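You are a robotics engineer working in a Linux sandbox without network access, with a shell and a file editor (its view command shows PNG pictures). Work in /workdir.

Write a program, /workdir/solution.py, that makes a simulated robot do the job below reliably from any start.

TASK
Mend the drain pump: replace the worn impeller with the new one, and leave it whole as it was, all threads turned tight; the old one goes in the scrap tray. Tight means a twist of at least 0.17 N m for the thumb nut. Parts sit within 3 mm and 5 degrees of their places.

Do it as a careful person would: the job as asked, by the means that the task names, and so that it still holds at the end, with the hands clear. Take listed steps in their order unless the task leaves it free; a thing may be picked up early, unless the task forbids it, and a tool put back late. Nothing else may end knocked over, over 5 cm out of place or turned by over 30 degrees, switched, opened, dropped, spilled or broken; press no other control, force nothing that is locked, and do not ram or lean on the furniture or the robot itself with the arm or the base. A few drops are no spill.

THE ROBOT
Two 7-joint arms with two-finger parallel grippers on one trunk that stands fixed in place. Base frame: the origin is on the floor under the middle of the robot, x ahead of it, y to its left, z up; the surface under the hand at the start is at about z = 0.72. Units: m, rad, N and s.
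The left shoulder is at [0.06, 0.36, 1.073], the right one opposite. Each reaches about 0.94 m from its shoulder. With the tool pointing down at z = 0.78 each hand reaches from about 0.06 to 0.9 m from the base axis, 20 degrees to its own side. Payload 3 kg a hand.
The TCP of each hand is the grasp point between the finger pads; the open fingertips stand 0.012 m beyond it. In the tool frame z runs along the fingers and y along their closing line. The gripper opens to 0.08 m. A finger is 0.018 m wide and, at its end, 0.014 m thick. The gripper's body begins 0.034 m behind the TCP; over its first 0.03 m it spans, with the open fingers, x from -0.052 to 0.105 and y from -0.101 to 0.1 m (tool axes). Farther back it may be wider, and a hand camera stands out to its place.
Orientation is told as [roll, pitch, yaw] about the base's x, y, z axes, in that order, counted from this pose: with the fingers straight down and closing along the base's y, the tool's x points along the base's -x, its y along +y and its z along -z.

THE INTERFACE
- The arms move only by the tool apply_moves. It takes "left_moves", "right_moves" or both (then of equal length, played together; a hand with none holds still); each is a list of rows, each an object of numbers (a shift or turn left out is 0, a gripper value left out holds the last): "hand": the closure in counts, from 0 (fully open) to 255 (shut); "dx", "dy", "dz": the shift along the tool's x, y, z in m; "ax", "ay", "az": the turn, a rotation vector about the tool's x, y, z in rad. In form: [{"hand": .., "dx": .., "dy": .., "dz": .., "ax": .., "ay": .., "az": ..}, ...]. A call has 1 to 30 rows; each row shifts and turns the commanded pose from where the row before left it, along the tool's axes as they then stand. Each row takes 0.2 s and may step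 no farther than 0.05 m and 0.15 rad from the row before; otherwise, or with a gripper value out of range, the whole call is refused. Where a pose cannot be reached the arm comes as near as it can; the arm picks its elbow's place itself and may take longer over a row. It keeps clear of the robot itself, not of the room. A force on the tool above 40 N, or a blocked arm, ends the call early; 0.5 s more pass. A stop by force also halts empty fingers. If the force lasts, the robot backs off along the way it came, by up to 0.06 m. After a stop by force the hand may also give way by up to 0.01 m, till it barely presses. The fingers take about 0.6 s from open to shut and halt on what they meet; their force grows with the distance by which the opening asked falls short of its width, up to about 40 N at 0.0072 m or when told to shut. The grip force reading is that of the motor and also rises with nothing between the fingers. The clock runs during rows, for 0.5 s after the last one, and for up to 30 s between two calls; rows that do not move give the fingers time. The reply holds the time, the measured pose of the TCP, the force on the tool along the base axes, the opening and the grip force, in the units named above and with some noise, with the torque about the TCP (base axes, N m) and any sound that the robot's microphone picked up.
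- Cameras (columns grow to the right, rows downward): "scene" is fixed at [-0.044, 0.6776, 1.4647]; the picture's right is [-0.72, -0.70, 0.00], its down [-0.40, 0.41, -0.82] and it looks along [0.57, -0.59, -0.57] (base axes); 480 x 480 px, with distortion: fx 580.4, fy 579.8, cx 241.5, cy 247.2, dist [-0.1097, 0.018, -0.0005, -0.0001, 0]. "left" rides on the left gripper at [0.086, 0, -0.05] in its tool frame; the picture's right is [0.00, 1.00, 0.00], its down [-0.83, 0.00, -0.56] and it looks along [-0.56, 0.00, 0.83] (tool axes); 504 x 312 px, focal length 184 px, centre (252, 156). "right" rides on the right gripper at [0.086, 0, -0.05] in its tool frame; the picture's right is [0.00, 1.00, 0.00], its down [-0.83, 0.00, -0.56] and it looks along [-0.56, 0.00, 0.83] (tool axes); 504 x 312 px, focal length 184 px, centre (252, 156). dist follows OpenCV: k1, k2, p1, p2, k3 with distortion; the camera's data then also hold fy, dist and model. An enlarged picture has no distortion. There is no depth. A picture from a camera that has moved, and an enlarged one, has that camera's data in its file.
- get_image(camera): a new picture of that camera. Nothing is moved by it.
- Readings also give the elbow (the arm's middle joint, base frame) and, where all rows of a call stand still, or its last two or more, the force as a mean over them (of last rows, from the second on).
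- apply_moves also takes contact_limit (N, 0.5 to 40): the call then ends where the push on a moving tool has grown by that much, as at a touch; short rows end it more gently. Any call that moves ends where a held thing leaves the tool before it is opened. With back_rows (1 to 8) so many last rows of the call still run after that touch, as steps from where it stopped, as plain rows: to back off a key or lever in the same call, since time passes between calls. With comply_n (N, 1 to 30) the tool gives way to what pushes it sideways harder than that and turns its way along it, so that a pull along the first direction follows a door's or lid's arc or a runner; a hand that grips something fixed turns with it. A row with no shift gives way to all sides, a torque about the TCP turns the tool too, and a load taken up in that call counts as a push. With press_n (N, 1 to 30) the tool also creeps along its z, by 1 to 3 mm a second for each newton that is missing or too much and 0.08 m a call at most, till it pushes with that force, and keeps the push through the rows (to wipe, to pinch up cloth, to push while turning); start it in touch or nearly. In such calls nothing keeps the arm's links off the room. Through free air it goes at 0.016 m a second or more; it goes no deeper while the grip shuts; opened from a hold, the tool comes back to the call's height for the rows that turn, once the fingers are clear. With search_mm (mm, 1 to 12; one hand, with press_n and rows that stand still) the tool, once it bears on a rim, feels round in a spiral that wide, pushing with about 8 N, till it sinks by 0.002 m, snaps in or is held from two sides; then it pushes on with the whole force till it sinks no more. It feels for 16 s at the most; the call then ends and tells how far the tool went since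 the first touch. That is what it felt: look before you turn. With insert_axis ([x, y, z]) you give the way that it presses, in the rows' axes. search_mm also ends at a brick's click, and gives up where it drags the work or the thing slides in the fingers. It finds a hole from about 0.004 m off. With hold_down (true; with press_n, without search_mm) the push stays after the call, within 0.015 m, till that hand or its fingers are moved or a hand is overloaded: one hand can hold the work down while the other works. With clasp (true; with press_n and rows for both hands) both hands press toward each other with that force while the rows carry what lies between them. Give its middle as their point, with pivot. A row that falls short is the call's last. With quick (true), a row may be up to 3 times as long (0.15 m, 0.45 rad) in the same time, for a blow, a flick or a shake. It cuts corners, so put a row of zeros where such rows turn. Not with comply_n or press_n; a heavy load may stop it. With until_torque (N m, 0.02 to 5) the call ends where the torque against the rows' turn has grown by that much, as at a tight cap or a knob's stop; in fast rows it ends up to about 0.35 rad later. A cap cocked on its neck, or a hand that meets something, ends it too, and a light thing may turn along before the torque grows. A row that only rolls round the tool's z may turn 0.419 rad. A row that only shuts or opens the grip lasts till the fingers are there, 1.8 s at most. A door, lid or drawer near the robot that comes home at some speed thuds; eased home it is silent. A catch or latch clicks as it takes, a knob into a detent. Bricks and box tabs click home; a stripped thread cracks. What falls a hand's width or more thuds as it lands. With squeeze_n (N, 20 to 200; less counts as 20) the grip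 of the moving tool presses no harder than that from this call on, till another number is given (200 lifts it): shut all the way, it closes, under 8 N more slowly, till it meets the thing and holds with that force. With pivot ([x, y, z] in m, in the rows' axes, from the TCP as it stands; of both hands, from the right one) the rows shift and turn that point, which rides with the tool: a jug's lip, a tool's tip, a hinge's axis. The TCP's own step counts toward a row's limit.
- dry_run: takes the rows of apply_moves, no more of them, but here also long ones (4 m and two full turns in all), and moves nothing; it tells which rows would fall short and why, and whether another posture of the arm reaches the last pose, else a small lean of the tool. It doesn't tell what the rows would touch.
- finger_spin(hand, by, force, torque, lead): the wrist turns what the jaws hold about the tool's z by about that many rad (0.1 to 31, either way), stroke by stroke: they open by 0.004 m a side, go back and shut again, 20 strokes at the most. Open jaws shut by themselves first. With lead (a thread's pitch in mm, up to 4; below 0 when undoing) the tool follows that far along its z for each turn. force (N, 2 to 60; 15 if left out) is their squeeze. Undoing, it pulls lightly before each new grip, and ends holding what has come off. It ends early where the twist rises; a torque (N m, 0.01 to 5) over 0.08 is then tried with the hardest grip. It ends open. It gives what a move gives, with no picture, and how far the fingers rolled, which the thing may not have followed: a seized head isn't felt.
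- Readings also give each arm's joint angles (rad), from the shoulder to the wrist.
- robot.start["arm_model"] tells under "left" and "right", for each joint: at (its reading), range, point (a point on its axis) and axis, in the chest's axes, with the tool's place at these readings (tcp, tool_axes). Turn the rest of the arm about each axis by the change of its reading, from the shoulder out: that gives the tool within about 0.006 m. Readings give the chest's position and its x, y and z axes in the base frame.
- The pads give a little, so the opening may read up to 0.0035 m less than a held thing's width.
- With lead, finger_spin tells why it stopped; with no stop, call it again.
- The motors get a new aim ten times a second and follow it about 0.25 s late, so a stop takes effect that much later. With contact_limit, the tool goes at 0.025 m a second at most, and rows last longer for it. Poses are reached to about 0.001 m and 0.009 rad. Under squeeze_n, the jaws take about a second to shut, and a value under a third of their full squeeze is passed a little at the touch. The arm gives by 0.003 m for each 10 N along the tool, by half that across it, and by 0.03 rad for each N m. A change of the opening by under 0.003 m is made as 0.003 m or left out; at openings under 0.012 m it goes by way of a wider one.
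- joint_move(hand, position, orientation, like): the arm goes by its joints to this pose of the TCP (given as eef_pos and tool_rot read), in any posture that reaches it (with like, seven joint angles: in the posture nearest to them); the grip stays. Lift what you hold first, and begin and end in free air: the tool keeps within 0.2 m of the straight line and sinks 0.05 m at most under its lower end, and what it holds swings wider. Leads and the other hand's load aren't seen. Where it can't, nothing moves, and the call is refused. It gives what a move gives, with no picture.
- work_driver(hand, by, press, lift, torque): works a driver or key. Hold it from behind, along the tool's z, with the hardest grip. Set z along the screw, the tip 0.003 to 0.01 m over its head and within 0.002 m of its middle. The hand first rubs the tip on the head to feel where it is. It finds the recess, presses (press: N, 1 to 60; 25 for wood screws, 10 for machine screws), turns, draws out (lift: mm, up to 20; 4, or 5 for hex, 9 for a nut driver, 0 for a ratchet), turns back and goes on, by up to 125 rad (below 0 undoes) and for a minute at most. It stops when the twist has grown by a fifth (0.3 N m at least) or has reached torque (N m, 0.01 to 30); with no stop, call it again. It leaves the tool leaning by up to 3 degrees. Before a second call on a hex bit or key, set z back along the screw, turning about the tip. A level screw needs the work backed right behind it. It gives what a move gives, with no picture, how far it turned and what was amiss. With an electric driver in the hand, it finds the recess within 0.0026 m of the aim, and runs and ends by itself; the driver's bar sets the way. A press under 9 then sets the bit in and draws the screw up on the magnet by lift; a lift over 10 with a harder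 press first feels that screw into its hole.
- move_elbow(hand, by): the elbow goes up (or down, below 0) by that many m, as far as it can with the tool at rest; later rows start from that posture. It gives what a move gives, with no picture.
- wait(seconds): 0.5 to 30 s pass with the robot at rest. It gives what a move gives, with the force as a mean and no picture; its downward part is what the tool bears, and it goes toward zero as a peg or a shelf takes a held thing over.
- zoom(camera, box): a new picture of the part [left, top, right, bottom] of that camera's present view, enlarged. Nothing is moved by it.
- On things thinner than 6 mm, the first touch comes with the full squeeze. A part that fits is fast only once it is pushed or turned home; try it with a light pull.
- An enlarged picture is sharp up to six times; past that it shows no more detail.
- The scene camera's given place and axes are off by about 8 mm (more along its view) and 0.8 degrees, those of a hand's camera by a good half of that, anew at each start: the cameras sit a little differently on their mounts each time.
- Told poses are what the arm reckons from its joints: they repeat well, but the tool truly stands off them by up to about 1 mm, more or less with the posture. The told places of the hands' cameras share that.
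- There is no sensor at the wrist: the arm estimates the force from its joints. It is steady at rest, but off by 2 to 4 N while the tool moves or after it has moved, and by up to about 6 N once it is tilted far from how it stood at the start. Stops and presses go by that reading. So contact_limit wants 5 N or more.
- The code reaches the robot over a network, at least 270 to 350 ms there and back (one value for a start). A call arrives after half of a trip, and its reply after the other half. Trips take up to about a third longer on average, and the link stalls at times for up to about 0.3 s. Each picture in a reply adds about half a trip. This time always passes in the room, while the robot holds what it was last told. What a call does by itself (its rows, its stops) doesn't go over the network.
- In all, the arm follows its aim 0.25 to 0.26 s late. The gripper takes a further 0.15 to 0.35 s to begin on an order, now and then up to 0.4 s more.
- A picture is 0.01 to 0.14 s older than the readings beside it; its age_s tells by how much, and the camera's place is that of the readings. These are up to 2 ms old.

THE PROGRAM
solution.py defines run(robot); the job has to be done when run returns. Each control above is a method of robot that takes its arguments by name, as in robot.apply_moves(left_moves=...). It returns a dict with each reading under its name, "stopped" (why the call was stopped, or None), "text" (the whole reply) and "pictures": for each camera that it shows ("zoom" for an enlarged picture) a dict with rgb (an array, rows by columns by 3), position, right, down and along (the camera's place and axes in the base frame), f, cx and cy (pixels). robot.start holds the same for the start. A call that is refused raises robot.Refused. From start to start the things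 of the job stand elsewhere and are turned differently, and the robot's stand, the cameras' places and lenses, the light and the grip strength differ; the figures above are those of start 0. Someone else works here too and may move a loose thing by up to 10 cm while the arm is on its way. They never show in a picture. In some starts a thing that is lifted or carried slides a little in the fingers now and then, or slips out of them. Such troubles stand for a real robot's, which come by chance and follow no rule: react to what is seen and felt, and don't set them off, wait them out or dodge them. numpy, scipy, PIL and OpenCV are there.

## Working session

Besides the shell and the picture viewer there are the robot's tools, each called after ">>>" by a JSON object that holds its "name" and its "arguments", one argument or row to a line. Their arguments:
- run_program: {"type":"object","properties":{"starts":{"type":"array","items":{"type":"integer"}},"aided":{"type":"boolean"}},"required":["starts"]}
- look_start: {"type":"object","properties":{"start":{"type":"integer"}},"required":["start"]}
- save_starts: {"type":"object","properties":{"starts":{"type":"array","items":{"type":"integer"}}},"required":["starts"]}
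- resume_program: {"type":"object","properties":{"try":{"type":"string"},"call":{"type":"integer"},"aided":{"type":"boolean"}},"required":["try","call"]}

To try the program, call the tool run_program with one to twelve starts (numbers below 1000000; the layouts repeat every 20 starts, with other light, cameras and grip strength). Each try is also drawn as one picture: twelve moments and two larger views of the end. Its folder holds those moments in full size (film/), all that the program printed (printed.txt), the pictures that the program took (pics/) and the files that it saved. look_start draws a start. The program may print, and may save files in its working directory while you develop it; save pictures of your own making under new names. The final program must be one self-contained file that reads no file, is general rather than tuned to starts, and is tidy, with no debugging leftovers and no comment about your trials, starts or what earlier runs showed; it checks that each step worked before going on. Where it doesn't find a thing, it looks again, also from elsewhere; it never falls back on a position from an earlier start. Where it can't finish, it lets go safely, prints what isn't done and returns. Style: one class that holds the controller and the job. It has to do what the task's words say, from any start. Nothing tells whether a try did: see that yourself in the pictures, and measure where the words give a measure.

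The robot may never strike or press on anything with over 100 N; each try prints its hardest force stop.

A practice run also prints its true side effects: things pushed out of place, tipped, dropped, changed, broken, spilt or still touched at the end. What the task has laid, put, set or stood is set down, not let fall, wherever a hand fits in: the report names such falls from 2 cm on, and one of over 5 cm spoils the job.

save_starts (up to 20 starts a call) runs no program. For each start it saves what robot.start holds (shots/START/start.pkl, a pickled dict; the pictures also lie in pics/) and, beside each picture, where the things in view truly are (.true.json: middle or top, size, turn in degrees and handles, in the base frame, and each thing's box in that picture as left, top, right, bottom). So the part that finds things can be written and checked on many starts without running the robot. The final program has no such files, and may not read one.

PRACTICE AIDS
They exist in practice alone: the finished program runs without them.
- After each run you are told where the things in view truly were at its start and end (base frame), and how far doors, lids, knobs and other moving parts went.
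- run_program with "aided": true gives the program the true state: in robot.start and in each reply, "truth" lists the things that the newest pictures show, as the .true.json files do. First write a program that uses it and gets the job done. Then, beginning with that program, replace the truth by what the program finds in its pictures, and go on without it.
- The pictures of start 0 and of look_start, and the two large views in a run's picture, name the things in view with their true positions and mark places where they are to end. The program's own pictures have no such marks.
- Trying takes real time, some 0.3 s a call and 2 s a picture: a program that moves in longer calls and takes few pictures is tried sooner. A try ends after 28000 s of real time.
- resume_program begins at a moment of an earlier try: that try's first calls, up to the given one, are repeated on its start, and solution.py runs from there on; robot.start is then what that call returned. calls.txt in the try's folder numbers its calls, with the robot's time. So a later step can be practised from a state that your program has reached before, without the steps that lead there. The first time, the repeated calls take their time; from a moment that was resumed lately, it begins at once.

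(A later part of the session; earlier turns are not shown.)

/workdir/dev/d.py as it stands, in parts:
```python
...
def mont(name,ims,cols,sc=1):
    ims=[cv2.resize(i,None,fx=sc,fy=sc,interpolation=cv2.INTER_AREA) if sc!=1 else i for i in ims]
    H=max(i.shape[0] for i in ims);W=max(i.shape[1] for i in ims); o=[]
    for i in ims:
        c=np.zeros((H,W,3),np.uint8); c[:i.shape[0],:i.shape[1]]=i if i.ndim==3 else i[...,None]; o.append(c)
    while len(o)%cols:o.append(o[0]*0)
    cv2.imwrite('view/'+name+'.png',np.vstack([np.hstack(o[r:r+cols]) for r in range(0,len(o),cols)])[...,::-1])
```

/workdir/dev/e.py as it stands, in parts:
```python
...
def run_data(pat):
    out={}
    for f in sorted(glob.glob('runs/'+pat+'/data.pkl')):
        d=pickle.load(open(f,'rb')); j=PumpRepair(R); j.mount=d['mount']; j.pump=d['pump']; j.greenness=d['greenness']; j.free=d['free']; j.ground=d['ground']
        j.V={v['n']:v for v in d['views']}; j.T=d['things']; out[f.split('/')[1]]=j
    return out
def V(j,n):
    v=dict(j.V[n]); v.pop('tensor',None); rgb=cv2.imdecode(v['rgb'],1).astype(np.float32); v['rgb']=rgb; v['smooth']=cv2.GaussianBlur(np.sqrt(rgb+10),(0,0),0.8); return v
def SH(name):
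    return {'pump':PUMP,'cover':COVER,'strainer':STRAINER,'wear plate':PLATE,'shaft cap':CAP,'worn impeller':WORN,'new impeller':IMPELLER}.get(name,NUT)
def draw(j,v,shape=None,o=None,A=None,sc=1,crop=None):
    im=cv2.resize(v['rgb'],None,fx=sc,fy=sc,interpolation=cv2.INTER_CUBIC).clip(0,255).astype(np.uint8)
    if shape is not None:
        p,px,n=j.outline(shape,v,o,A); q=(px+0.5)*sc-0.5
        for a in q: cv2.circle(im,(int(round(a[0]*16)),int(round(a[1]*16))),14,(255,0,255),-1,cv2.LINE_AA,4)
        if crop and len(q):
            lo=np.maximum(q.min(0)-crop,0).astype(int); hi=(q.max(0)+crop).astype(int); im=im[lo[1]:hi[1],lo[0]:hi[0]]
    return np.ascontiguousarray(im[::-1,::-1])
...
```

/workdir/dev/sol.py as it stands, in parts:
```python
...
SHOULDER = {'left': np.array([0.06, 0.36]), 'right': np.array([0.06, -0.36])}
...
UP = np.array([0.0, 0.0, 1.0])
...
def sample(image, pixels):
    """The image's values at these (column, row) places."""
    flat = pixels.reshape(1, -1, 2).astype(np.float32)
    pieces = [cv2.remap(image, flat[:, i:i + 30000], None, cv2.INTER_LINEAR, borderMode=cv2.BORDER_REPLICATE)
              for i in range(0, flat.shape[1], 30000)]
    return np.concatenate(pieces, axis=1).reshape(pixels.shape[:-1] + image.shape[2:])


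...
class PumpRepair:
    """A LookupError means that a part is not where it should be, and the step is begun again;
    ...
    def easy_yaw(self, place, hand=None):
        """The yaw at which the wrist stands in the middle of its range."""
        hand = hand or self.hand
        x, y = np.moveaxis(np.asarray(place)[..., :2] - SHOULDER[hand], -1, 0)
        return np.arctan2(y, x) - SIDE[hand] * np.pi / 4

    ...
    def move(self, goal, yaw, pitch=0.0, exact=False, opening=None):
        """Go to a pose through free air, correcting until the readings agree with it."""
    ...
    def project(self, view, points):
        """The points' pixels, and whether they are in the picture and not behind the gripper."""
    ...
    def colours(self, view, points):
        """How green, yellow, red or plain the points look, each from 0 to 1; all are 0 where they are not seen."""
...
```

```bash
cd /workdir/runs/047_start42; grep -n "DROP\|^==" log.txt | tail; grep -n "stopped" log.txt | grep -v "contact\|touch" | head -20; tail -c 1200 printed.txt
```

```text
227:== take off shaft cap t 1235.2 #447
238:== take off shaft cap t 1274.9 #467
249:== take off shaft cap t 1308.0 #482
260:== take off shaft cap t 1348.2 #502
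271:== take off shaft cap t 1388.2 #522
282:== take off shaft cap t 1427.0 #541
293:== take off shaft cap t 1460.4 #556
304:== take off shaft cap t 1493.8 #571
315:== take off shaft cap t 1526.7 #586
326:== take off shaft cap t 1566.2 #606
37:      ! #104 apply_moves stopped in row 17 (left hand): the force on the tool changed by as much as was asked; the commanded pose now lies on the row's lin [0.5315, 0.1187, 0.7375] [-0.9, 1.6, 1.8] 0.0241
68:      ! #166 apply_moves stopped in row 17 (left hand): the force on the tool changed by as much as was asked; the commanded pose now lies on the row's lin [0.4957, 0.3824, 0.7374] [0.8, 1.4, 1.7] 0.0241
100:      ! #230 apply_moves stopped in row 18 (right hand): the force on the tool changed by as much as was asked; the commanded pose now lies on the row's li [0.268, 0.1184, 0.7373] [-4.0, -0.2, 0.7] 0.0238
117:      ! #253 apply_moves stopped in row 17 (left hand): the force on the tool changed by as much as was asked; the commanded pose now lies on the row's lin [0.4725, 0.5014, 0.7617] [0.9, 0.7, 1.6] 0.05
172:      ! #381 apply_moves stopped in row 18 (left hand): the force on the tool changed by as much as was asked; the commanded pose now lies on the row's lin [0.2568, -0.002, 0.7669] [0.6, 1.0, 2.8] 0.015
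187:      ! #395 apply_moves stopped in row 19 (left hand): the force on the tool changed by as much as was asked; the commanded pose now lies on the row's lin [0.5936, 0.3696, 0.7442] [0.7, 0.6, 2.5] 0.0311
224:      ! #445 apply_moves stopped in row 3 (left hand): the force on the tool changed by as much as was asked; the commanded pose now lies on the row's line [0.4535, 0.1596, 0.7713] [-0.1, -0.5, 2.5] 0.0304
225:    tip_up raised LookupError('the left hand was stopped on its way') #445
226:    stand_up raised LookupError('the left hand was stopped on its way') #445
235:      ! #465 apply_moves stopped in row 2 (left hand): the force on the tool passed its limit at 45 N (the readings are from after the stop); the commanded [0.4541, 0.1606, 0.7693] [-1.6, -0.1, 7.1] 0.0304
236:    tip_up raised LookupError('the left hand was stopped on its way') #465
237:    stand_up raised LookupError('the left hand was stopped on its way') #465
246:      ! #480 apply_moves stopped in row 4 (left hand): the force on the tool changed by as much as was asked; the commanded pose now lies on the row's line [0.4541, 0.1591, 0.7706] [1.2, -0.1, 1.3] 0.0301
247:    tip_up raised LookupError('the left hand was stopped on its way') #480
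248:    stand_up raised LookupError('the left hand was stopped on its way') #480
257:      ! #500 apply_moves stopped in row 2 (left hand): the force on the tool passed its limit at 121 N (the readings are from after the stop); the commande [0.4539, 0.1622, 0.7692] [0.8, 2.0, -0.4] 0.0311
258:    tip_up raised LookupError('the left hand was stopped on its way') #500
259:    stand_up raised LookupError('the left hand was stopped on its way') #500
268:      ! #520 apply_moves stopped in row 2 (left hand): the force on the tool passed its limit at 45 N (the readings are from after the stop); the commanded [0.4546, 0.1608, 0.7701] [-0.4, 2.0, 0.0] 0.0308
269:    tip_up raised LookupError('the left hand was stopped on its way') #520
Trying again: the strainer slipped out of the fingers.
Trying again: the shaft cap slipped out of the fingers.
Trying again: the left hand was stopped on its way.
Trying again: the left hand was stopped on its way.
Trying again: the left hand was stopped on its way.
Trying again: the left hand was stopped on its way.
Trying again: the left hand was stopped on its way.
Trying again: the left hand was stopped on its way.
Trying again: the left hand was stopped on its way.
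Trying again: the left hand was stopped on its way.
Trying again: the left hand was stopped on its way.
Trying again: the left hand was stopped on its way.
Trying again: the left hand was stopped on its way.
Stopped: a step failed again and again. Not done: take off shaft cap; scrap the worn impeller; fit the new impeller; refit shaft cap; refit wear plate; refit strainer; refit cover; refit thumb nut 1; refit thumb nut 2; refit thumb nut 3; tighten thumb nut 3; tighten thumb nut 2; tighten thumb nut 1.
```

```bash
cd /workdir/runs/047_start42; sed -n 205,260p log.txt | cut -c1-420; sed -n 496,501p calls.txt | cut -c1-900
```

```text
    travel left [[0.5824, 0.1509, 0.72], -2.1661, 0.88, 0.08] -> None tcp [582.1, 151.0, 879.9] yaw -124.2 F [0.4, 1.2, 1.3] w 0.0801 g 0.1 q [0.28, 0.33, 0.1, 2.18, -0.05, 0.64, -1.76] 
    travel left [[0.5824, 0.1509, 0.72], -0.1661, 0.88, 0.08] -> None tcp [582.1, 151.1, 880.3] yaw -9.6 F [-0.7, -0.3, 1.7] w 0.0801 g 0.1 q [0.57, 0.33, -0.18, 2.18, 0.1, 0.64, 0.14] 
      fit how_it_lies pic 57 #423 [561.5, 147.7, 720.0] d [0.15, -0.18, -0.01] yaw -0.0 lean 0.0 q 0.01 
      fit how_it_lies pic 57 #423 [555.7, 134.6, 728.6] d [-0.04, 0.21, 0.0] yaw -114.9 lean 90.0 q 0.01 
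      fit how_it_lies pic 57 #423 [564.3, 145.0, 733.9] d [-0.1, 0.11, 0.0] yaw -180.0 lean 180.0 q 0.01 
    stand_up left ['shaft cap'] -> False tcp [582.1, 151.1, 880.3] yaw -9.6 F [-0.7, -0.3, 1.7] w 0.0801 g 0.1  
    travel left [[0.6324, 0.1509], 0.7, 1.0] -> None tcp [632.5, 150.4, 999.7] yaw 40.2 F [-0.4, 0.4, 1.5] w 0.0801 g 0.1 q [0.64, 0.26, -0.31, 1.92, 0.09, 0.96, 0.99] 
    travel left [[0.6324, 0.1509], -0.7, 1.0] -> None tcp [632.5, 151.1, 999.9] yaw -40.0 F [0.4, 1.1, 1.1] w 0.0801 g 0.2 q [0.48, 0.26, -0.14, 1.92, 0.04, 0.96, -0.38] 
    sightings left ['shaft cap', '..'] -> [] tcp [632.5, 151.1, 999.9] yaw -40.0 F [0.4, 1.1, 1.1] w 0.0801 g 0.2  
    travel left [[0.5824, 0.2709], -0.3, 1.0] -> None tcp [582.7, 271.4, 1000.0] yaw -17.5 F [1.2, 1.2, 1.8] w 0.0801 g 0.0 q [0.4, 0.04, -0.23, 2.22, 0.02, 0.89, -0.15] 
    travel left [[0.5824, 0.2709], -1.7, 1.0] -> None tcp [581.9, 270.8, 999.7] yaw -97.2 F [1.0, 1.1, 0.3] w 0.0801 g 0.0 q [0.36, 0.03, -0.19, 2.22, 0.0, 0.89, -1.53] 
    sightings left ['shaft cap', '..'] -> [array([0.452, 0.158, 0.72 ])] tcp [581.9, 270.8, 999.7] yaw -97.2 F [1.0, 1.1, 0.3] w 0.0801 g 0.0  
    travel left [[0.452, 0.158, 0.72], -2.2612, 0.88, 0.08] -> None tcp [451.5, 157.8, 880.5] yaw -129.5 F [0.9, 0.4, 1.5] w 0.0801 g 0.0 q [0.5, 0.04, -0.02, 2.6, 0.01, 0.5, -1.79] 
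    travel left [[0.452, 0.158, 0.72], -0.2612, 0.88, 0.08] -> None tcp [451.9, 157.9, 880.2] yaw -15.0 F [0.4, 0.5, 1.2] w 0.0801 g 0.0 q [0.47, 0.04, 0.01, 2.6, -0.01, 0.49, 0.22] 
      fit how_it_lies pic 63 #439 [454.7, 159.1, 719.4] d [-0.26, 0.06, -0.57] yaw -0.4 lean 0.6 q 0.37 [([0.455, 0.159, 0.728], -93.0, 88)]
      fit how_it_lies pic 63 #439 [460.4, 158.8, 728.7] d [0.42, 0.72, 0.06] yaw 177.3 lean 89.0 q 0.60 [([0.455, 0.159, 0.728], -93.0, 88)]
      fit how_it_lies pic 63 #439 [453.5, 158.1, 734.2] d [-0.5, 0.09, 0.33] yaw -180.0 lean 179.9 q 0.27 [([0.455, 0.159, 0.728], -93.0, 88)]
    turning_place left ['shaft cap'] -> (array([ 0.352, -0.17 ,  0.72 ]), np.float64(-0.02003155668805201)) tcp [451.9, 157.9, 880.2] yaw -15.0 F [0.4, 0.5, 1.2] w 0.0801 g 0.0  
    travel left [[0.4534, 0.1594, 0.7375], -0.0792, 0.88, 0.0306] -> None tcp [453.1, 159.1, 879.8] yaw -4.7 F [-0.1, 1.0, 0.8] w 0.0304 g 0.2 q [0.46, 0.05, 0.01, 2.6, -0.01, 0.5, 0.4] 
      ! #445 apply_moves stopped in row 3 (left hand): the force on the tool changed by as much as was asked; the commanded pose now lies on the row's line [0.4535, 0.1596, 0.7713] [-0.1, -0.5, 2.5] 0.0304
    tip_up raised LookupError('the left hand was stopped on its way') #445
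    stand_up raised LookupError('the left hand was stopped on its way') #445
== take off shaft cap t 1235.2 #447
    travel left [[0.4534, 0.1594, 0.72], -2.257, 0.88, 0.08] -> None tcp [453.7, 159.7, 879.5] yaw -129.5 F [1.2, 0.3, 1.6] w 0.0801 g 0.0 q [0.54, 0.05, -0.06, 2.6, 0.0, 0.49, -1.79] 
    travel left [[0.4534, 0.1594, 0.72], -0.257, 0.88, 0.08] -> None tcp [453.2, 160.1, 879.9] yaw -14.9 F [0.0, -0.3, 1.4] w 0.0801 g 0.1 q [0.5, 0.05, -0.03, 2.6, 0.01, 0.5, 0.2] 
      fit how_it_lies pic 65 #454 [455.2, 159.3, 719.6] d [-0.21, -0.06, -0.42] yaw -0.5 lean 0.4 q 0.29 [([0.455, 0.159, 0.728], -93.0, 88)]
      fit how_it_lies pic 65 #454 [460.5, 159.0, 728.5] d [0.18, 0.54, -0.07] yaw 178.2 lean 89.1 q 0.57 [([0.455, 0.159, 0.728], -93.0, 88)]
      fit how_it_lies pic 65 #454 [455.1, 159.5, 733.5] d [-0.3, 0.1, -0.36] yaw 179.8 lean 179.8 q 0.29 [([0.455, 0.159, 0.728], -93.0, 88)]
    turning_place left ['shaft cap'] -> (array([ 0.352, -0.17 ,  0.72 ]), np.float64(-0.02003155668805201)) tcp [453.2, 160.1, 879.9] yaw -14.9 F [0.0, -0.3, 1.4] w 0.0801 g 0.1  
    travel left [[0.4535, 0.1595, 0.7375], -0.0707, 0.88, 0.0306] -> None tcp [453.1, 159.6, 879.7] yaw -4.1 F [1.8, 0.5, 1.1] w 0.0304 g 0.2 q [0.5, 0.04, -0.02, 2.6, -0.0, 0.49, 0.41] 
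      ! #465 apply_moves stopped in row 2 (left hand): the force on the tool passed its limit at 45 N (the readings are from after the stop); the commanded [0.4541, 0.1606, 0.7693] [-1.6, -0.1, 7.1] 0.0304
    tip_up raised LookupError('the left hand was stopped on its way') #465
    stand_up raised LookupError('the left hand was stopped on its way') #465
== take off shaft cap t 1274.9 #467
    travel left [[0.4535, 0.1595, 0.72], -2.2566, 0.88, 0.08] -> None tcp [453.7, 159.3, 880.2] yaw -129.3 F [0.0, 0.6, 2.3] w 0.0794 g 0.0 q [0.56, 0.05, -0.09, 2.6, 0.0, 0.5, -1.78] 
    travel left [[0.4535, 0.1595, 0.72], -0.2566, 0.88, 0.08] -> None tcp [453.6, 159.6, 880.4] yaw -14.8 F [0.2, 0.1, 2.1] w 0.0794 g 0.0 q [0.52, 0.05, -0.05, 2.6, 0.0, 0.5, 0.21] 
      fit how_it_lies pic 67 #474 [455.2, 159.4, 719.5] d [-0.36, -0.1, -0.5] yaw -0.1 lean 0.4 q 0.32 [([0.455, 0.159, 0.728], -93.0, 88)]
      fit how_it_lies pic 67 #474 [460.5, 159.0, 728.7] d [0.09, 0.38, 0.09] yaw 177.4 lean 89.0 q 0.60 [([0.455, 0.159, 0.728], -93.0, 88)]
      fit how_it_lies pic 67 #474 [453.9, 158.7, 734.3] d [-0.64, 0.2, 0.4] yaw -180.0 lean 179.8 q 0.29 [([0.455, 0.159, 0.728], -93.0, 88)]
    turning_place left ['shaft cap'] -> (array([ 0.352, -0.17 ,  0.72 ]), np.float64(-0.02003155668805201)) tcp [453.6, 159.6, 880.4] yaw -14.8 F [0.2, 0.1, 2.1] w 0.0794 g 0.0  
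    travel left [[0.4536, 0.1595, 0.7375], -0.0806, 0.88, 0.0306] -> None tcp [453.6, 159.3, 880.2] yaw -4.9 F [-0.8, -0.6, 1.9] w 0.0301 g 0.1 q [0.52, 0.04, -0.05, 2.6, 0.0, 0.49, 0.38] 
      ! #480 apply_moves stopped in row 4 (left hand): the force on the tool changed by as much as was asked; the commanded pose now lies on the row's line [0.4541, 0.1591, 0.7706] [1.2, -0.1, 1.3] 0.0301
    tip_up raised LookupError('the left hand was stopped on its way') #480
    stand_up raised LookupError('the left hand was stopped on its way') #480
== take off shaft cap t 1308.0 #482
    travel left [[0.4536, 0.1595, 0.72], -2.2565, 0.88, 0.08] -> None tcp [453.0, 159.8, 880.0] yaw -129.4 F [1.1, 2.3, 2.0] w 0.0801 g 0.0 q [0.56, 0.05, -0.09, 2.6, 0.02, 0.5, -1.8] 
    travel left [[0.4536, 0.1595, 0.72], -0.2565, 0.88, 0.08] -> None tcp [453.9, 159.3, 880.4] yaw -14.5 F [-0.3, 0.7, 2.6] w 0.0801 g 0.1 q [0.52, 0.05, -0.05, 2.6, 0.01, 0.5, 0.21] 
      fit how_it_lies pic 69 #489 [455.3, 159.2, 719.5] d [-0.23, -0.36, -0.53] yaw 0.1 lean 0.2 q 0.28 [([0.455, 0.159, 0.728], -93.0, 88)]
      fit how_it_lies pic 69 #489 [460.4, 158.6, 728.4] d [-0.11, 0.04, -0.18] yaw 177.5 lean 89.0 q 0.56 [([0.455, 0.159, 0.728], -93.0, 88)]
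      fit how_it_lies pic 69 #489 [453.4, 159.4, 734.6] d [-0.13, -0.16, 0.66] yaw 180.0 lean 179.8 q 0.30 [([0.455, 0.159, 0.728], -93.0, 88)]
    turning_place left ['shaft cap'] -> (array([ 0.352, -0.17 ,  0.72 ]), np.float64(-0.02003155668805201)) tcp [453.9, 159.3, 880.4] yaw -14.5 F [-0.3, 0.7, 2.6] w 0.0801 g 0.1  
    travel left [[0.4534, 0.1592, 0.7375], -0.0783, 0.88, 0.0306] -> None tcp [453.3, 159.4, 880.1] yaw -4.3 F [0.7, -0.8, 1.0] w 0.0311 g 0.0 q [0.52, 0.05, -0.04, 2.6, -0.0, 0.5, 0.4] 
      ! #500 apply_moves stopped in row 2 (left hand): the force on the tool passed its limit at 121 N (the readings are from after the stop); the commande [0.4539, 0.1622, 0.7692] [0.8, 2.0, -0.4] 0.0311
    tip_up raised LookupError('the left hand was stopped on its way') #500
    stand_up raised LookupError('the left hand was stopped on its way') #500
== take off shaft cap t 1348.2 #502
496 1338.9 s apply_moves
497 1340.3 s apply_moves
498 1341.7 s apply_moves
499 1343.1 s apply_moves
500 1344.4 s apply_moves
501 1346.2 s apply_moves
```

```bash
cd /workdir/runs; for s in 43 55 40; do echo "#### $s"; grep -n "DROP" 047_start$s/log.txt | cut -c1-200; n=$(grep -n "DROP ('worn" 047_start$s/log.txt | cut -d: -f1); tail -n +$n 047_start$s/log.txt | grep "sightings\|fit measure\|fit how\|==" | cut -c1-190 | head -24; done
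```

```text
#### 43
112:  DROP ('cover', 'park') [555.5, 21.6, 831.9] tilt 0.00 [([0.56, 0.018, 0.755], 0)] #251
171:  DROP ('shaft cap', 'park') [595.3, 197.6, 840.0] tilt 0.83 [([0.65, 0.194, 0.728], 88)] #335
251:  DROP ('worn impeller', 'scrap') [404.9, -30.8, 839.8] tilt 0.54 [] #515
== scrap the worn impeller t 1440.3 #518
      fit how_it_lies pic 71 #525 [388.8, -85.2, 724.0] d [-0.23, -0.16, 0.05] yaw -0.1 lean 0.7 q 0.09 
      fit how_it_lies pic 71 #525 [380.2, -75.4, 745.6] d [0.17, 0.23, 0.08] yaw 127.2 lean 118.6 q 0.10 
      fit how_it_lies pic 73 #533 [424.0, -27.7, 723.8] d [-0.04, 0.16, -0.21] yaw -0.0 lean 0.5 q 0.17 
      fit how_it_lies pic 73 #533 [413.9, -26.3, 745.2] d [0.05, 0.59, -0.31] yaw -158.1 lean 119.0 q 0.20 
    sightings left ['worn impeller', '..'] -> [array([ 0.444, -0.086,  0.72 ]), array([ 0.344, -0.11 ,  0.72 ]), array([ 0.432, -0.026,  0.72 ])] tcp [455.2, -30.7, 1000.2] yaw -40.0 F [1.4,
      fit how_it_lies pic 77 #545 [428.4, -88.7, 720.2] d [-0.61, 0.27, 0.17] yaw -0.1 lean 0.4 q 0.19 
      fit how_it_lies pic 77 #545 [437.5, -83.7, 741.3] d [-0.24, 0.06, -0.17] yaw 135.6 lean 119.1 q 0.26 
      fit how_it_lies pic 79 #553 [352.0, -92.2, 720.1] d [-0.03, -0.19, 0.1] yaw -0.1 lean 0.3 q 0.12 
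      fit how_it_lies pic 79 #553 [349.4, -96.7, 741.1] d [0.13, -0.01, -0.34] yaw 43.7 lean 119.2 q 0.42 
      fit how_it_lies pic 81 #561 [424.0, -27.7, 720.0] d [-0.05, 0.26, 0.0] yaw -0.0 lean 0.0 q 0.14 
      fit how_it_lies pic 81 #561 [419.8, -16.8, 741.7] d [0.08, 0.2, 0.22] yaw -82.0 lean 118.5 q 0.30 
    sightings left ['worn impeller', '..'] -> [array([ 0.34 , -0.054,  0.72 ]), array([ 0.432, -0.038,  0.72 ]), array([ 0.348, -0.118,  0.72 ])] tcp [405.1, 89.0, 1000.0] yaw -97.3 F [-1.2,
      fit how_it_lies pic 85 #573 [346.1, -40.1, 723.9] d [0.07, -0.13, -0.13] yaw -0.0 lean 0.1 q 0.16 
      fit how_it_lies pic 85 #573 [342.7, -43.4, 745.5] d [0.07, 0.01, 0.06] yaw -14.1 lean 119.2 q 0.25 
      fit how_it_lies pic 87 #581 [420.1, -27.9, 723.8] d [0.06, 0.11, -0.22] yaw 0.0 lean 0.2 q 0.16 
      fit how_it_lies pic 87 #581 [426.8, -24.4, 745.2] d [-0.05, -0.44, -0.26] yaw 159.0 lean 119.5 q 0.16 
      fit how_it_lies pic 89 #589 [355.4, -93.9, 720.5] d [-0.56, 0.1, 0.5] yaw -0.0 lean 0.5 q 0.17 
      fit how_it_lies pic 89 #589 [349.4, -94.8, 741.2] d [0.13, -0.06, -0.27] yaw 45.3 lean 118.2 q 0.30 
    sightings left ['worn impeller', '..'] -> [array([ 0.34 , -0.022,  0.72 ]), array([0.608, 0.07 , 0.72 ]), array([ 0.44, -0.01,  0.72])] tcp [405.1, -151.0, 999.4] yaw 17.6 F [-0.6, 0.9, 
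      fit how_it_lies pic 93 #601 [346.2, -43.9, 720.3] d [0.17, 0.07, 0.3] yaw 0.0 lean 0.3 q 0.13 
      fit how_it_lies pic 93 #601 [339.7, -39.0, 741.4] d [0.08, -0.57, -0.11] yaw -14.7 lean 118.7 q 0.18 
      fit how_it_lies pic 95 #609 [604.4, 61.1, 720.4] d [-0.65, 0.15, 0.36] yaw -0.1 lean 0.2 q 0.15 
      fit how_it_lies pic 95 #609 [633.6, 41.8, 741.6] d [0.9, -0.81, 0.13] yaw -16.1 lean 119.1 q 0.19 
#### 55
35:  DROP ('nut', 'park') [604.0, 146.1, 839.3] tilt 0.64 [([0.656, 0.103, 0.729], 180)] #100
262:  DROP ('worn impeller', 'scrap') [639.0, -73.5, 840.3] tilt 0.64 [] #516
== scrap the worn impeller t 1423.5 #519
      fit how_it_lies pic 68 #526 [695.9, -122.3, 723.9] d [-0.1, -0.26, -0.14] yaw -0.0 lean 0.1 q 0.08 
      fit how_it_lies pic 68 #526 [700.2, -63.7, 745.6] d [-0.42, -0.39, 0.08] yaw 105.2 lean 119.3 q 0.06 
      fit how_it_lies pic 70 #534 [651.4, -86.3, 724.0] d [-0.05, 0.02, 0.02] yaw 0.0 lean 0.1 q 0.10 
      fit how_it_lies pic 70 #534 [641.7, -82.0, 745.5] d [-0.12, 0.25, 0.05] yaw -36.9 lean 117.4 q 0.21 
    sightings right ['worn impeller', '..'] -> [array([ 0.64 , -0.082,  0.72 ]), array([ 0.74 , -0.062,  0.72 ]), array([ 0.652, -0.142,  0.72 ])] tcp [690.2, -73.9, 999.7] yaw -39.9 F [0.7,
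      fit how_it_lies pic 74 #546 [651.9, -83.9, 724.2] d [-0.1, 0.07, 0.19] yaw 0.0 lean 0.2 q 0.11 
      fit how_it_lies pic 74 #546 [640.7, -78.4, 744.7] d [0.31, -0.36, -0.74] yaw -39.1 lean 119.0 q 0.26 
      fit how_it_lies pic 76 #554 [724.0, -64.0, 719.9] d [0.03, -0.05, -0.06] yaw -0.0 lean 0.2 q 0.14 
      fit how_it_lies pic 76 #554 [731.1, -61.3, 741.4] d [0.09, 0.15, -0.11] yaw -127.5 lean 119.1 q 0.31 
      fit how_it_lies pic 78 #562 [651.5, -138.7, 720.2] d [0.54, 0.3, 0.22] yaw 0.0 lean 0.1 q 0.15 
      fit how_it_lies pic 78 #562 [640.6, -132.0, 741.4] d [-0.05, 0.59, -0.06] yaw 16.6 lean 119.1 q 0.13 
    sightings right ['worn impeller', '..'] -> [array([ 0.656, -0.158,  0.72 ]), array([ 0.644, -0.094,  0.72 ]), array([ 0.744, -0.074,  0.72 ])] tcp [639.8, 45.3, 1000.1] yaw -57.4 F [-0.4
      fit how_it_lies pic 82 #574 [649.8, -139.9, 720.0] d [-0.19, 0.11, 0.05] yaw 0.0 lean 0.1 q 0.13 
      fit how_it_lies pic 82 #574 [661.1, -147.5, 741.3] d [0.08, 0.35, -0.19] yaw 90.0 lean 119.6 q 0.20 
      fit how_it_lies pic 84 #582 [650.9, -75.1, 724.0] d [-0.05, -0.1, -0.04] yaw -0.0 lean 0.2 q 0.09 
      fit how_it_lies pic 84 #582 [640.6, -83.2, 745.3] d [0.2, 0.31, -0.18] yaw -30.2 lean 120.2 q 0.25 
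      fit how_it_lies pic 86 #590 [721.2, -60.4, 719.8] d [0.17, 0.58, -0.16] yaw 0.0 lean 0.1 q 0.15 
      fit how_it_lies pic 86 #590 [735.3, -60.8, 741.4] d [-0.05, 0.6, -0.05] yaw -166.8 lean 119.1 q 0.23 
    sightings right ['worn impeller', '..'] -> [array([ 0.644, -0.066,  0.72 ]), array([ 0.736, -0.046,  0.72 ]), array([ 0.752, -0.102,  0.72 ])] tcp [639.3, -194.1, 999.7] yaw 17.2 F [-0.4
      fit how_it_lies pic 90 #602 [650.1, -83.9, 724.2] d [0.05, 0.12, 0.23] yaw -0.0 lean 0.2 q 0.11 
      fit how_it_lies pic 90 #602 [640.6, -78.2, 745.0] d [0.17, -0.25, -0.52] yaw -37.7 lean 118.8 q 0.33 
      fit how_it_lies pic 92 #610 [723.5, -62.8, 720.2] d [0.52, 0.15, 0.17] yaw -0.1 lean 0.2 q 0.13 
      fit how_it_lies pic 92 #610 [725.0, -60.3, 741.3] d [0.41, 0.35, -0.17] yaw -104.9 lean 120.0 q 0.24 
#### 40
115:  DROP ('cover', 'park') [412.1, 286.3, 817.7] tilt 0.00 [([0.428, 0.286, 0.755], 0)] #247
142:  DROP ('strainer', 'park') [343.7, -138.0, 811.8] tilt 0.52 [([0.336, -0.138, 0.74], 90)] #297
220:  DROP ('worn impeller', 'scrap') [316.2, 45.4, 840.0] tilt 0.68 [] #463
== scrap the worn impeller t 1300.2 #466
      fit how_it_lies pic 59 #473 [263.6, -28.0, 724.0] d [-0.42, 0.01, 0.03] yaw 0.1 lean 0.4 q 0.09 
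      fit how_it_lies pic 59 #473 [273.2, -20.6, 745.2] d [-0.03, 0.13, -0.25] yaw 44.2 lean 118.7 q 0.23 
      fit how_it_lies pic 61 #481 [332.2, 21.3, 720.0] d [0.31, -0.36, 0.05] yaw 0.1 lean 0.5 q 0.14 
      fit how_it_lies pic 61 #481 [327.1, 29.2, 741.3] d [-0.09, -0.46, -0.17] yaw -97.4 lean 119.0 q 0.37 
    sightings left ['worn impeller', '..'] -> [array([0.34 , 0.014, 0.72 ]), array([0.236, 0.018, 0.72 ]), array([ 0.236, -0.05 ,  0.72 ])] tcp [366.5, 45.9, 1000.2] yaw -40.0 F [1.6, -0.6, 
      fit how_it_lies pic 65 #493 [331.9, 13.5, 720.1] d [-0.11, -0.5, 0.11] yaw 0.1 lean 0.4 q 0.13 
      fit how_it_lies pic 65 #493 [334.8, 17.5, 742.1] d [0.19, 0.09, 0.65] yaw -150.5 lean 119.3 q 0.24 
      fit how_it_lies pic 67 #501 [254.7, 17.1, 720.0] d [-0.27, 0.1, -0.0] yaw 0.0 lean 0.3 q 0.11 
      fit how_it_lies pic 67 #501 [201.8, 23.2, 743.1] d [-0.07, 0.23, 1.66] yaw 179.6 lean 121.4 q 0.20 
      fit how_it_lies pic 69 #509 [251.1, -33.3, 720.0] d [0.14, -0.35, 0.04] yaw 0.0 lean 0.1 q 0.11 
      fit how_it_lies pic 69 #509 [258.1, -32.8, 742.0] d [-0.01, 0.19, 0.51] yaw 22.1 lean 119.4 q 0.28 
    sightings left ['worn impeller', '..'] -> [array([0.336, 0.002, 0.72 ]), array([ 0.24 , -0.058,  0.72 ]), array([0.24, 0.01, 0.72])] tcp [346.7, 141.9, 1000.3] yaw -97.5 F [-0.5, -0.4, 0
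      fit how_it_lies pic 73 #521 [326.6, 18.8, 724.0] d [-0.35, -0.17, 0.01] yaw 0.0 lean 0.1 q 0.09 
      fit how_it_lies pic 73 #521 [345.9, 14.2, 745.7] d [-0.14, -0.52, 0.21] yaw 172.5 lean 118.2 q 0.21 
      fit how_it_lies pic 75 #529 [251.0, -34.9, 719.9] d [-0.04, 0.12, -0.12] yaw -0.0 lean 0.1 q 0.12 
      fit how_it_lies pic 75 #529 [258.3, -33.0, 741.5] d [0.19, -0.06, -0.01] yaw 22.4 lean 119.3 q 0.26 
      fit how_it_lies pic 77 #537 [253.3, 18.0, 724.3] d [-0.69, 0.02, 0.33] yaw -0.0 lean 0.4 q 0.16 
      fit how_it_lies pic 77 #537 [245.5, 22.7, 745.0] d [0.09, -0.34, -0.45] yaw -36.9 lean 119.6 q 0.30 
    sightings left ['worn impeller', '..'] -> [array([0.248, 0.038, 0.72 ]), array([0.344, 0.034, 0.72 ]), array([ 0.24, -0.03,  0.72])] tcp [316.2, -74.2, 1000.4] yaw 16.9 F [0.6, 0.5, 2.5]
      fit how_it_lies pic 81 #549 [249.8, 14.1, 719.9] d [-0.19, 0.11, -0.05] yaw -0.0 lean 0.2 q 0.10 
      fit how_it_lies pic 81 #549 [244.1, 22.1, 741.1] d [-0.31, -0.32, -0.38] yaw -29.4 lean 119.5 q 0.25 
      fit how_it_lies pic 83 #557 [331.3, 11.3, 719.7] d [0.26, 0.28, -0.29] yaw -0.1 lean 0.4 q 0.12 
      fit how_it_lies pic 83 #557 [323.0, 29.8, 741.5] d [-0.3, -0.23, 0.01] yaw -96.0 lean 119.1 q 0.25 
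```

```bash
cd /workdir/dev; cat d.py; cat > t4.py <<'E'
from e import *
J=run_data('047_start4[03]')
j=J['047_start43']; k=J['047_start40']
ims=[draw(j,V(j,n),sc=1.5) for n in (74,75,90,91)]
mont('t4',ims,2)
for n,v in k.V.items():
    for f in v.get('fits',[]):
        if 'imp' in f['name'] and f['who'] in('measure',): print(n,f['name'],f['o'].round(3),round(f['q'],2))
print([(t['name'],t['at'],t['where']) for t in k.T[-3:]])
E
python3 t4.py; grep -n "impeller" ../runs/047_start40/log.txt | grep sightings | head -2 | cut -c1-200
```

```text
import pickle,glob,re,numpy as np,cv2
np.set_printoptions(precision=4,suppress=True,linewidth=200)
def load(pat='runs/02[12]_start*'):
    return {int(re.search(r'start(\d+)',f).group(1)):pickle.load(open(f,'rb')) for f in sorted(glob.glob(pat+'/**/data.pkl',recursive=True))}
def mont(name,ims,cols,sc=1):
    ims=[cv2.resize(i,None,fx=sc,fy=sc,interpolation=cv2.INTER_AREA) if sc!=1 else i for i in ims]
    H=max(i.shape[0] for i in ims);W=max(i.shape[1] for i in ims); o=[]
    for i in ims:
        c=np.zeros((H,W,3),np.uint8); c[:i.shape[0],:i.shape[1]]=i if i.ndim==3 else i[...,None]; o.append(c)
    while len(o)%cols:o.append(o[0]*0)
    cv2.imwrite('view/'+name+'.png',np.vstack([np.hstack(o[r:r+cols]) for r in range(0,len(o),cols)])[...,::-1])
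55 worn impeller [0.39  0.13  0.764] 0.93
55 worn impeller [0.39  0.13  0.764] 0.85
56 worn impeller [0.39  0.13  0.764] 0.68
100 worn impeller [ 0.424 -0.059  0.72 ] 0.85
100 worn impeller [ 0.424 -0.059  0.72 ] 0.8
101 worn impeller [ 0.424 -0.059  0.72 ] 0.8
105 new impeller [ 0.419 -0.069  0.72 ] 0.02
105 new impeller [ 0.419 -0.069  0.72 ] 0.02
110 new impeller [0.332 0.032 0.72 ] 0.25
110 new impeller [0.332 0.032 0.72 ] 0.27
113 new impeller [ 0.532 -0.133  0.72 ] 0.17
113 new impeller [ 0.532 -0.133  0.72 ] 0.15
116 new impeller [ 0.328 -0.043  0.724] 0.21
116 new impeller [ 0.327 -0.043  0.724] 0.22
121 new impeller [0.326 0.022 0.724] 0.24
121 new impeller [0.326 0.022 0.724] 0.22
124 new impeller [ 0.329 -0.043  0.72 ] 0.21
124 new impeller [ 0.329 -0.043  0.72 ] 0.23
127 new impeller [ 0.21  -0.064  0.72 ] 0.11
127 new impeller [ 0.21  -0.063  0.72 ] 0.1
132 new impeller [0.332 0.033 0.72 ] 0.24
132 new impeller [0.332 0.033 0.72 ] 0.22
135 new impeller [ 0.327 -0.032  0.724] 0.2
135 new impeller [ 0.327 -0.032  0.724] 0.16
138 new impeller [0.25  0.036 0.72 ] 0.19
138 new impeller [0.25  0.036 0.72 ] 0.15
143 new impeller [ 0.531 -0.133  0.72 ] 0.16
143 new impeller [ 0.531 -0.133  0.72 ] 0.16
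146 new impeller [0.334 0.136 0.72 ] 0.11
146 new impeller [0.334 0.136 0.72 ] 0.1
149 new impeller [0.394 0.372 0.72 ] 0.05
149 new impeller [0.394 0.372 0.72 ] 0.04
154 new impeller [ 0.345 -0.052  0.72 ] 0.24
154 new impeller [ 0.344 -0.052  0.72 ] 0.25
157 new impeller [0.33  0.014 0.724] 0.17
157 new impeller [0.33  0.014 0.724] 0.15
160 new impeller [ 0.246 -0.     0.72 ] 0.16
160 new impeller [ 0.246 -0.001  0.72 ] 0.16
165 new impeller [ 0.33  -0.028  0.724] 0.16
165 new impeller [ 0.33  -0.028  0.724] 0.14
168 new impeller [0.233 0.05  0.72 ] 0.24
168 new impeller [0.234 0.05  0.72 ] 0.21
171 new impeller [ 0.246 -0.018  0.72 ] 0.12
171 new impeller [ 0.247 -0.017  0.72 ] 0.13
[('worn impeller', array([ 0.2887, -0.0055,  0.724 ]), 'tray'), ('new impeller', array([ 0.424, -0.062,  0.72 ]), 'table'), ('scrap tray', array([ 0.288, -0.006,  0.72 ]), 'table')]
7:    sightings right ['new impeller', '..'] -> [array([ 0.424, -0.062,  0.72 ]), array([0.232, 0.006, 0.72 ]), array([0.516, 0.25 , 0.72 ])] tcp [415.5, 113.6, 970.4] yaw 221.4 F [0.3, 0.8, 0.4] w 0.
234:    sightings left ['worn impeller', '..'] -> [array([0.34 , 0.014, 0.72 ]), array([0.236, 0.018, 0.72 ]), array([ 0.236, -0.05 ,  0.72 ])] tcp [366.5, 45.9, 1000.2] yaw -40.0 F [1.6, -0.6, -0.9] 
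```

View /workdir/dev/view/t4.png

```text
The path /workdir/dev/view/t4.png does not exist. Please provide a valid path.
```

```bash
cd /workdir; ls -t view | head -3
```

```text
t4.png
a.png
b.png
```

View /workdir/view/t4.png

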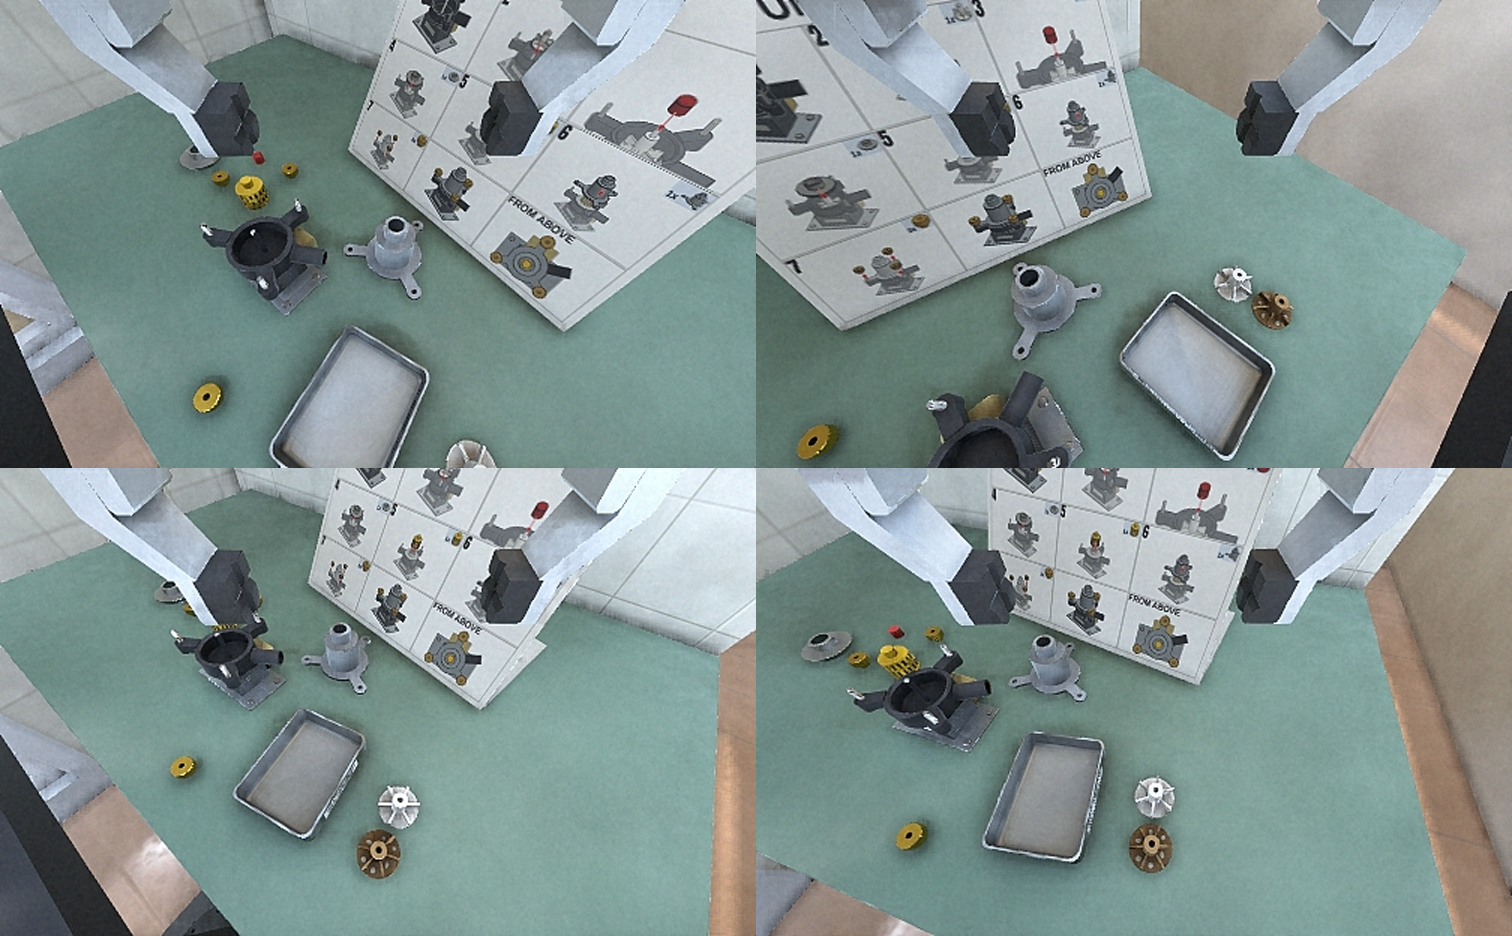

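```bash
cd /workdir/dev; cat > t5.py <<'E'
from e import *
for pat in ('041_*','047_*'):
  for name,j in run_data(pat).items():
    out=[]; done=set()
    for n,v in j.V.items():
        for f in v.get('fits',[]):
            if f['who']=='measure' and f['q']>0.5 and f['name'] in('worn impeller','new impeller','thumb nut 1','strainer','shaft cap') and f['name'] not in done:
                done.add(f['name']); w=V(j,n); sh=SH(f['name'])
                a=np.linspace(0,6.28,60); r=sh['radius']*0.7
                z={'worn impeller':0.004,'new impeller':0.004,'strainer':0.032}.get(f['name'],sh['height'])
                pts=f['o']+np.c_[r*np.cos(a),r*np.sin(a),z+0*a]
                c=j.colours(w,pts); px,seen=j.project(w,pts)
                L=np.log(np.median(sample(w['rgb'],px),axis=0)+12)
                out.append('%s r-g %.2f g-b %.2f y%.1f r%.1f p%.1f'%(f['name'][:4],L[0]-L[1],L[1]-L[2],c['yellow'].mean(),c['red'].mean(),c['plain'].mean()))
    print(name[4:],' | '.join(sorted(out)))
E
python3 t5.py
```

```text
start22 new  r-g -0.03 g-b -0.04 y0.0 r0.0 p1.0 | shaf r-g 0.78 g-b 0.08 y0.0 r1.0 p0.0 | stra r-g 0.14 g-b 0.96 y1.0 r0.0 p0.0 | thum r-g 0.15 g-b 0.80 y1.0 r0.0 p0.0 | worn r-g 0.12 g-b 0.19 y0.2 r0.0 p0.8
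start28 new  r-g 0.00 g-b -0.05 y0.0 r0.0 p1.0 | shaf r-g 0.84 g-b 0.04 y0.0 r1.0 p0.0 | stra r-g 0.18 g-b 0.96 y1.0 r0.0 p0.0 | thum r-g 0.19 g-b 0.79 y1.0 r0.0 p0.0 | worn r-g 0.17 g-b 0.14 y0.2 r0.0 p0.8
start32 new  r-g -0.02 g-b -0.04 y0.0 r0.0 p1.0 | shaf r-g 0.76 g-b 0.07 y0.0 r1.0 p0.0 | stra r-g 0.13 g-b 0.94 y1.0 r0.0 p0.0 | thum r-g 0.13 g-b 0.76 y1.0 r0.0 p0.0 | worn r-g 0.15 g-b 0.17 y0.2 r0.0 p0.8
start33 new  r-g -0.03 g-b -0.01 y0.0 r0.0 p1.0 | shaf r-g 0.66 g-b 0.10 y0.0 r1.0 p0.0 | stra r-g 0.10 g-b 0.91 y1.0 r0.0 p0.0 | thum r-g 0.09 g-b 0.77 y1.0 r0.0 p0.0 | worn r-g 0.16 g-b 0.21 y0.3 r0.0 p0.7
start34 new  r-g 0.04 g-b 0.05 y0.0 r0.0 p1.0 | shaf r-g 0.63 g-b 0.12 y0.0 r0.9 p0.1 | stra r-g 0.17 g-b 0.86 y1.0 r0.0 p0.0 | thum r-g 0.14 g-b 0.80 y1.0 r0.0 p0.0 | worn r-g 0.12 g-b 0.19 y0.3 r0.0 p0.7
start35 new  r-g -0.02 g-b -0.00 y0.0 r0.0 p1.0 | shaf r-g 0.69 g-b 0.06 y0.0 r1.0 p0.0 | stra r-g 0.13 g-b 0.84 y1.0 r0.0 p0.0 | thum r-g 0.10 g-b 0.71 y1.0 r0.0 p0.0 | worn r-g 0.19 g-b 0.18 y0.2 r0.0 p0.8
start36 new  r-g -0.02 g-b -0.02 y0.0 r0.0 p1.0 | shaf r-g 0.68 g-b 0.11 y0.0 r1.0 p0.0 | stra r-g 0.12 g-b 0.91 y1.0 r0.0 p0.0 | thum r-g 0.11 g-b 0.79 y1.0 r0.0 p0.0 | worn r-g 0.16 g-b 0.19 y0.3 r0.0 p0.7
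start37 new  r-g -0.00 g-b 0.04 y0.0 r0.0 p1.0 | shaf r-g 0.89 g-b 0.12 y0.0 r1.0 p0.0 | stra r-g 0.13 g-b 1.03 y1.0 r0.0 p0.0 | thum r-g 0.17 g-b 0.89 y1.0 r0.0 p0.0 | worn r-g 0.16 g-b 0.25 y0.5 r0.0 p0.5
start38 new  r-g 0.01 g-b 0.01 y0.0 r0.0 p1.0 | shaf r-g 0.69 g-b 0.14 y0.0 r1.0 p0.0 | stra r-g 0.15 g-b 0.94 y1.0 r0.0 p0.0 | thum r-g 0.15 g-b 0.80 y1.0 r0.0 p0.0 | worn r-g 0.19 g-b 0.25 y0.4 r0.0 p0.6
start39 new  r-g -0.00 g-b 0.03 y0.0 r0.0 p1.0 | shaf r-g 0.77 g-b 0.13 y0.0 r1.0 p0.0 | stra r-g 0.15 g-b 1.01 y1.0 r0.0 p0.0 | thum r-g 0.17 g-b 0.87 y1.0 r0.0 p0.0 | worn r-g 0.15 g-b 0.26 y0.5 r0.0 p0.5
start6 new  r-g 0.04 g-b 0.05 y0.0 r0.0 p1.0 | shaf r-g 0.92 g-b 0.14 y0.0 r1.0 p0.0 | stra r-g 0.14 g-b 0.98 y1.0 r0.0 p0.0 | thum r-g 0.16 g-b 0.77 y1.0 r0.0 p0.0 | worn r-g 0.22 g-b 0.27 y0.6 r0.0 p0.4
start7 new  r-g -0.07 g-b -0.03 y0.0 r0.0 p1.0 | shaf r-g 0.75 g-b 0.07 y0.0 r1.0 p0.0 | stra r-g 0.10 g-b 0.99 y1.0 r0.0 p0.0 | thum r-g 0.10 g-b 0.80 y1.0 r0.0 p0.0 | worn r-g 0.05 g-b 0.15 y0.2 r0.0 p0.8
start40 shaf r-g 0.81 g-b 0.13 y0.0 r1.0 p0.0 | stra r-g 0.13 g-b 1.08 y1.0 r0.0 p0.0 | thum r-g 0.15 g-b 0.88 y1.0 r0.0 p0.0 | worn r-g 0.12 g-b 0.28 y0.4 r0.0 p0.6
start41 shaf r-g 0.50 g-b 0.07 y0.0 r0.5 p0.5 | stra r-g 0.15 g-b 0.78 y1.0 r0.0 p0.0 | thum r-g 0.10 g-b 0.70 y1.0 r0.0 p0.0 | worn r-g 0.17 g-b 0.24 y0.2 r0.0 p0.8
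start42 shaf r-g 0.55 g-b 0.13 y0.0 r0.6 p0.4 | stra r-g 0.17 g-b 0.82 y1.0 r0.0 p0.0 | thum r-g 0.15 g-b 0.84 y1.0 r0.0 p0.0
start43 shaf r-g 0.77 g-b 0.06 y0.0 r1.0 p0.0 | stra r-g 0.11 g-b 0.95 y1.0 r0.0 p0.0 | thum r-g 0.13 g-b 0.80 y1.0 r0.0 p0.0 | worn r-g 0.10 g-b 0.22 y0.2 r0.0 p0.8
start45 new  r-g 0.02 g-b 0.00 y0.0 r0.0 p1.0 | shaf r-g 0.89 g-b 0.10 y0.0 r1.0 p0.0 | stra r-g 0.18 g-b 1.05 y1.0 r0.0 p0.0 | thum r-g 0.20 g-b 0.86 y1.0 r0.0 p0.0 | worn r-g 0.14 g-b 0.25 y0.4 r0.0 p0.6
start47 stra r-g 0.20 g-b 0.77 y1.0 r0.0 p0.0 | thum r-g 0.16 g-b 0.80 y1.0 r0.0 p0.0
start51 stra r-g 0.14 g-b 0.85 y1.0 r0.0 p0.0 | thum r-g 0.08 g-b 0.79 y1.0 r0.0 p0.0
start55 shaf r-g 0.84 g-b 0.02 y0.0 r1.0 p0.0 | stra r-g 0.12 g-b 0.94 y1.0 r0.0 p0.0 | thum r-g 0.00 g-b 0.64 y1.0 r0.0 p0.0 | worn r-g 0.08 g-b 0.14 y0.1 r0.0 p0.9
```

```bash
cd /workdir/runs; ls 047_start45; ls ..; grep -n "DROP" 047_start45/log.txt | cut -c1-200; cat 047_start45/printed.txt | head -20; for f in 047_start45/*.txt 047_start45/*.json; do echo $f; done; grep -h "slipped" 04[01]_start*/printed.txt | sort | uniq -c
```

```text
calls.txt
data.pkl
film
film.png
log.txt
pics
printed.txt
solution.py
dev
pics
runs
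shots
solution.py
start0
view
194:  DROP ('worn impeller', 'scrap') [447.5, -81.7, 805.2] tilt 0.82 [([0.441, -0.061, 0.739], 126)] #348
230:  DROP ('shaft cap', 'lower_into_seat') [438.6, 240.1, 840.1] tilt 0.82 [([0.486, 0.194, 0.728], 88)] #413
360:  DROP ('strainer', 'lower_into_seat') [316.6, 12.4, 840.0] tilt 0.74 [([0.27, 0.012, 0.742], 0)] #756
416:  DROP ('nut', 'lower_into_seat') [518.8, 176.5, 840.5] tilt 0.72 [] #861
Trying again: the thumb nut 1 slipped out of the fingers.
Trying again: the worn impeller slipped out of the fingers.
Trying again: the shaft cap slipped out of the fingers.
Trying again: the shaft cap is not back on its foot.
Trying again: the shaft cap has to be gripped anew.
Trying again: the strainer slipped out of the fingers.
Trying again: the thumb nut 1 slipped out of the fingers.
Trying again: the thumb nut 3 slipped out of the fingers.
The pump is mended.
047_start45/calls.txt
047_start45/log.txt
047_start45/printed.txt
047_start45/*.json
      1 Trying again: the shaft cap slipped out of the fingers.
      1 Trying again: the thumb nut 1 slipped out of the fingers.
      3 Trying again: the thumb nut 2 slipped out of the fingers.
      1 Trying again: the wear plate slipped out of the fingers.
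```

```bash
cd /workdir/dev; cat > x7.py <<'E'

def run(robot):
    j = PumpRepair(robot); j.hand = 'left'; first = True
    for r in (0.33, 0.4, 0.5, 0.6, 0.7):
        place = np.r_[SHOULDER['left'] + r * np.array([np.cos(-0.5), np.sin(-0.5)]), 0.95]
        easy = j.easy_yaw(place); lines = {p: '' for p in (-0.42, 0.45, 0.65, 0.84)}
        for d in np.linspace(-2.4, 2.4, 13):
            j.move(place, easy + d)
            for pitch in lines:
                goal = place.copy(); goal[2] = 0.7375; mid = goal + 0.09 * UP
                rows = j.rows([mid, goal], [[0, pitch, easy + d]] * 2)
                t = robot.dry_run(left_moves=rows)
                if first or (r == 0.7 and abs(d - 0.8) < 0.01 and pitch > 0.8): print(t['text'], [k for k in t]); first = False
                bad = 'short' in t['text'] and 'no row' not in t['text'].lower()
                lines[pitch] += ' ' + ('X' if bad else '.')
        for p in lines: print(r, '%5.2f' % p, lines[p])
E
cat sol.py x7.py > ../solution.py
```

```text
(no output)
```

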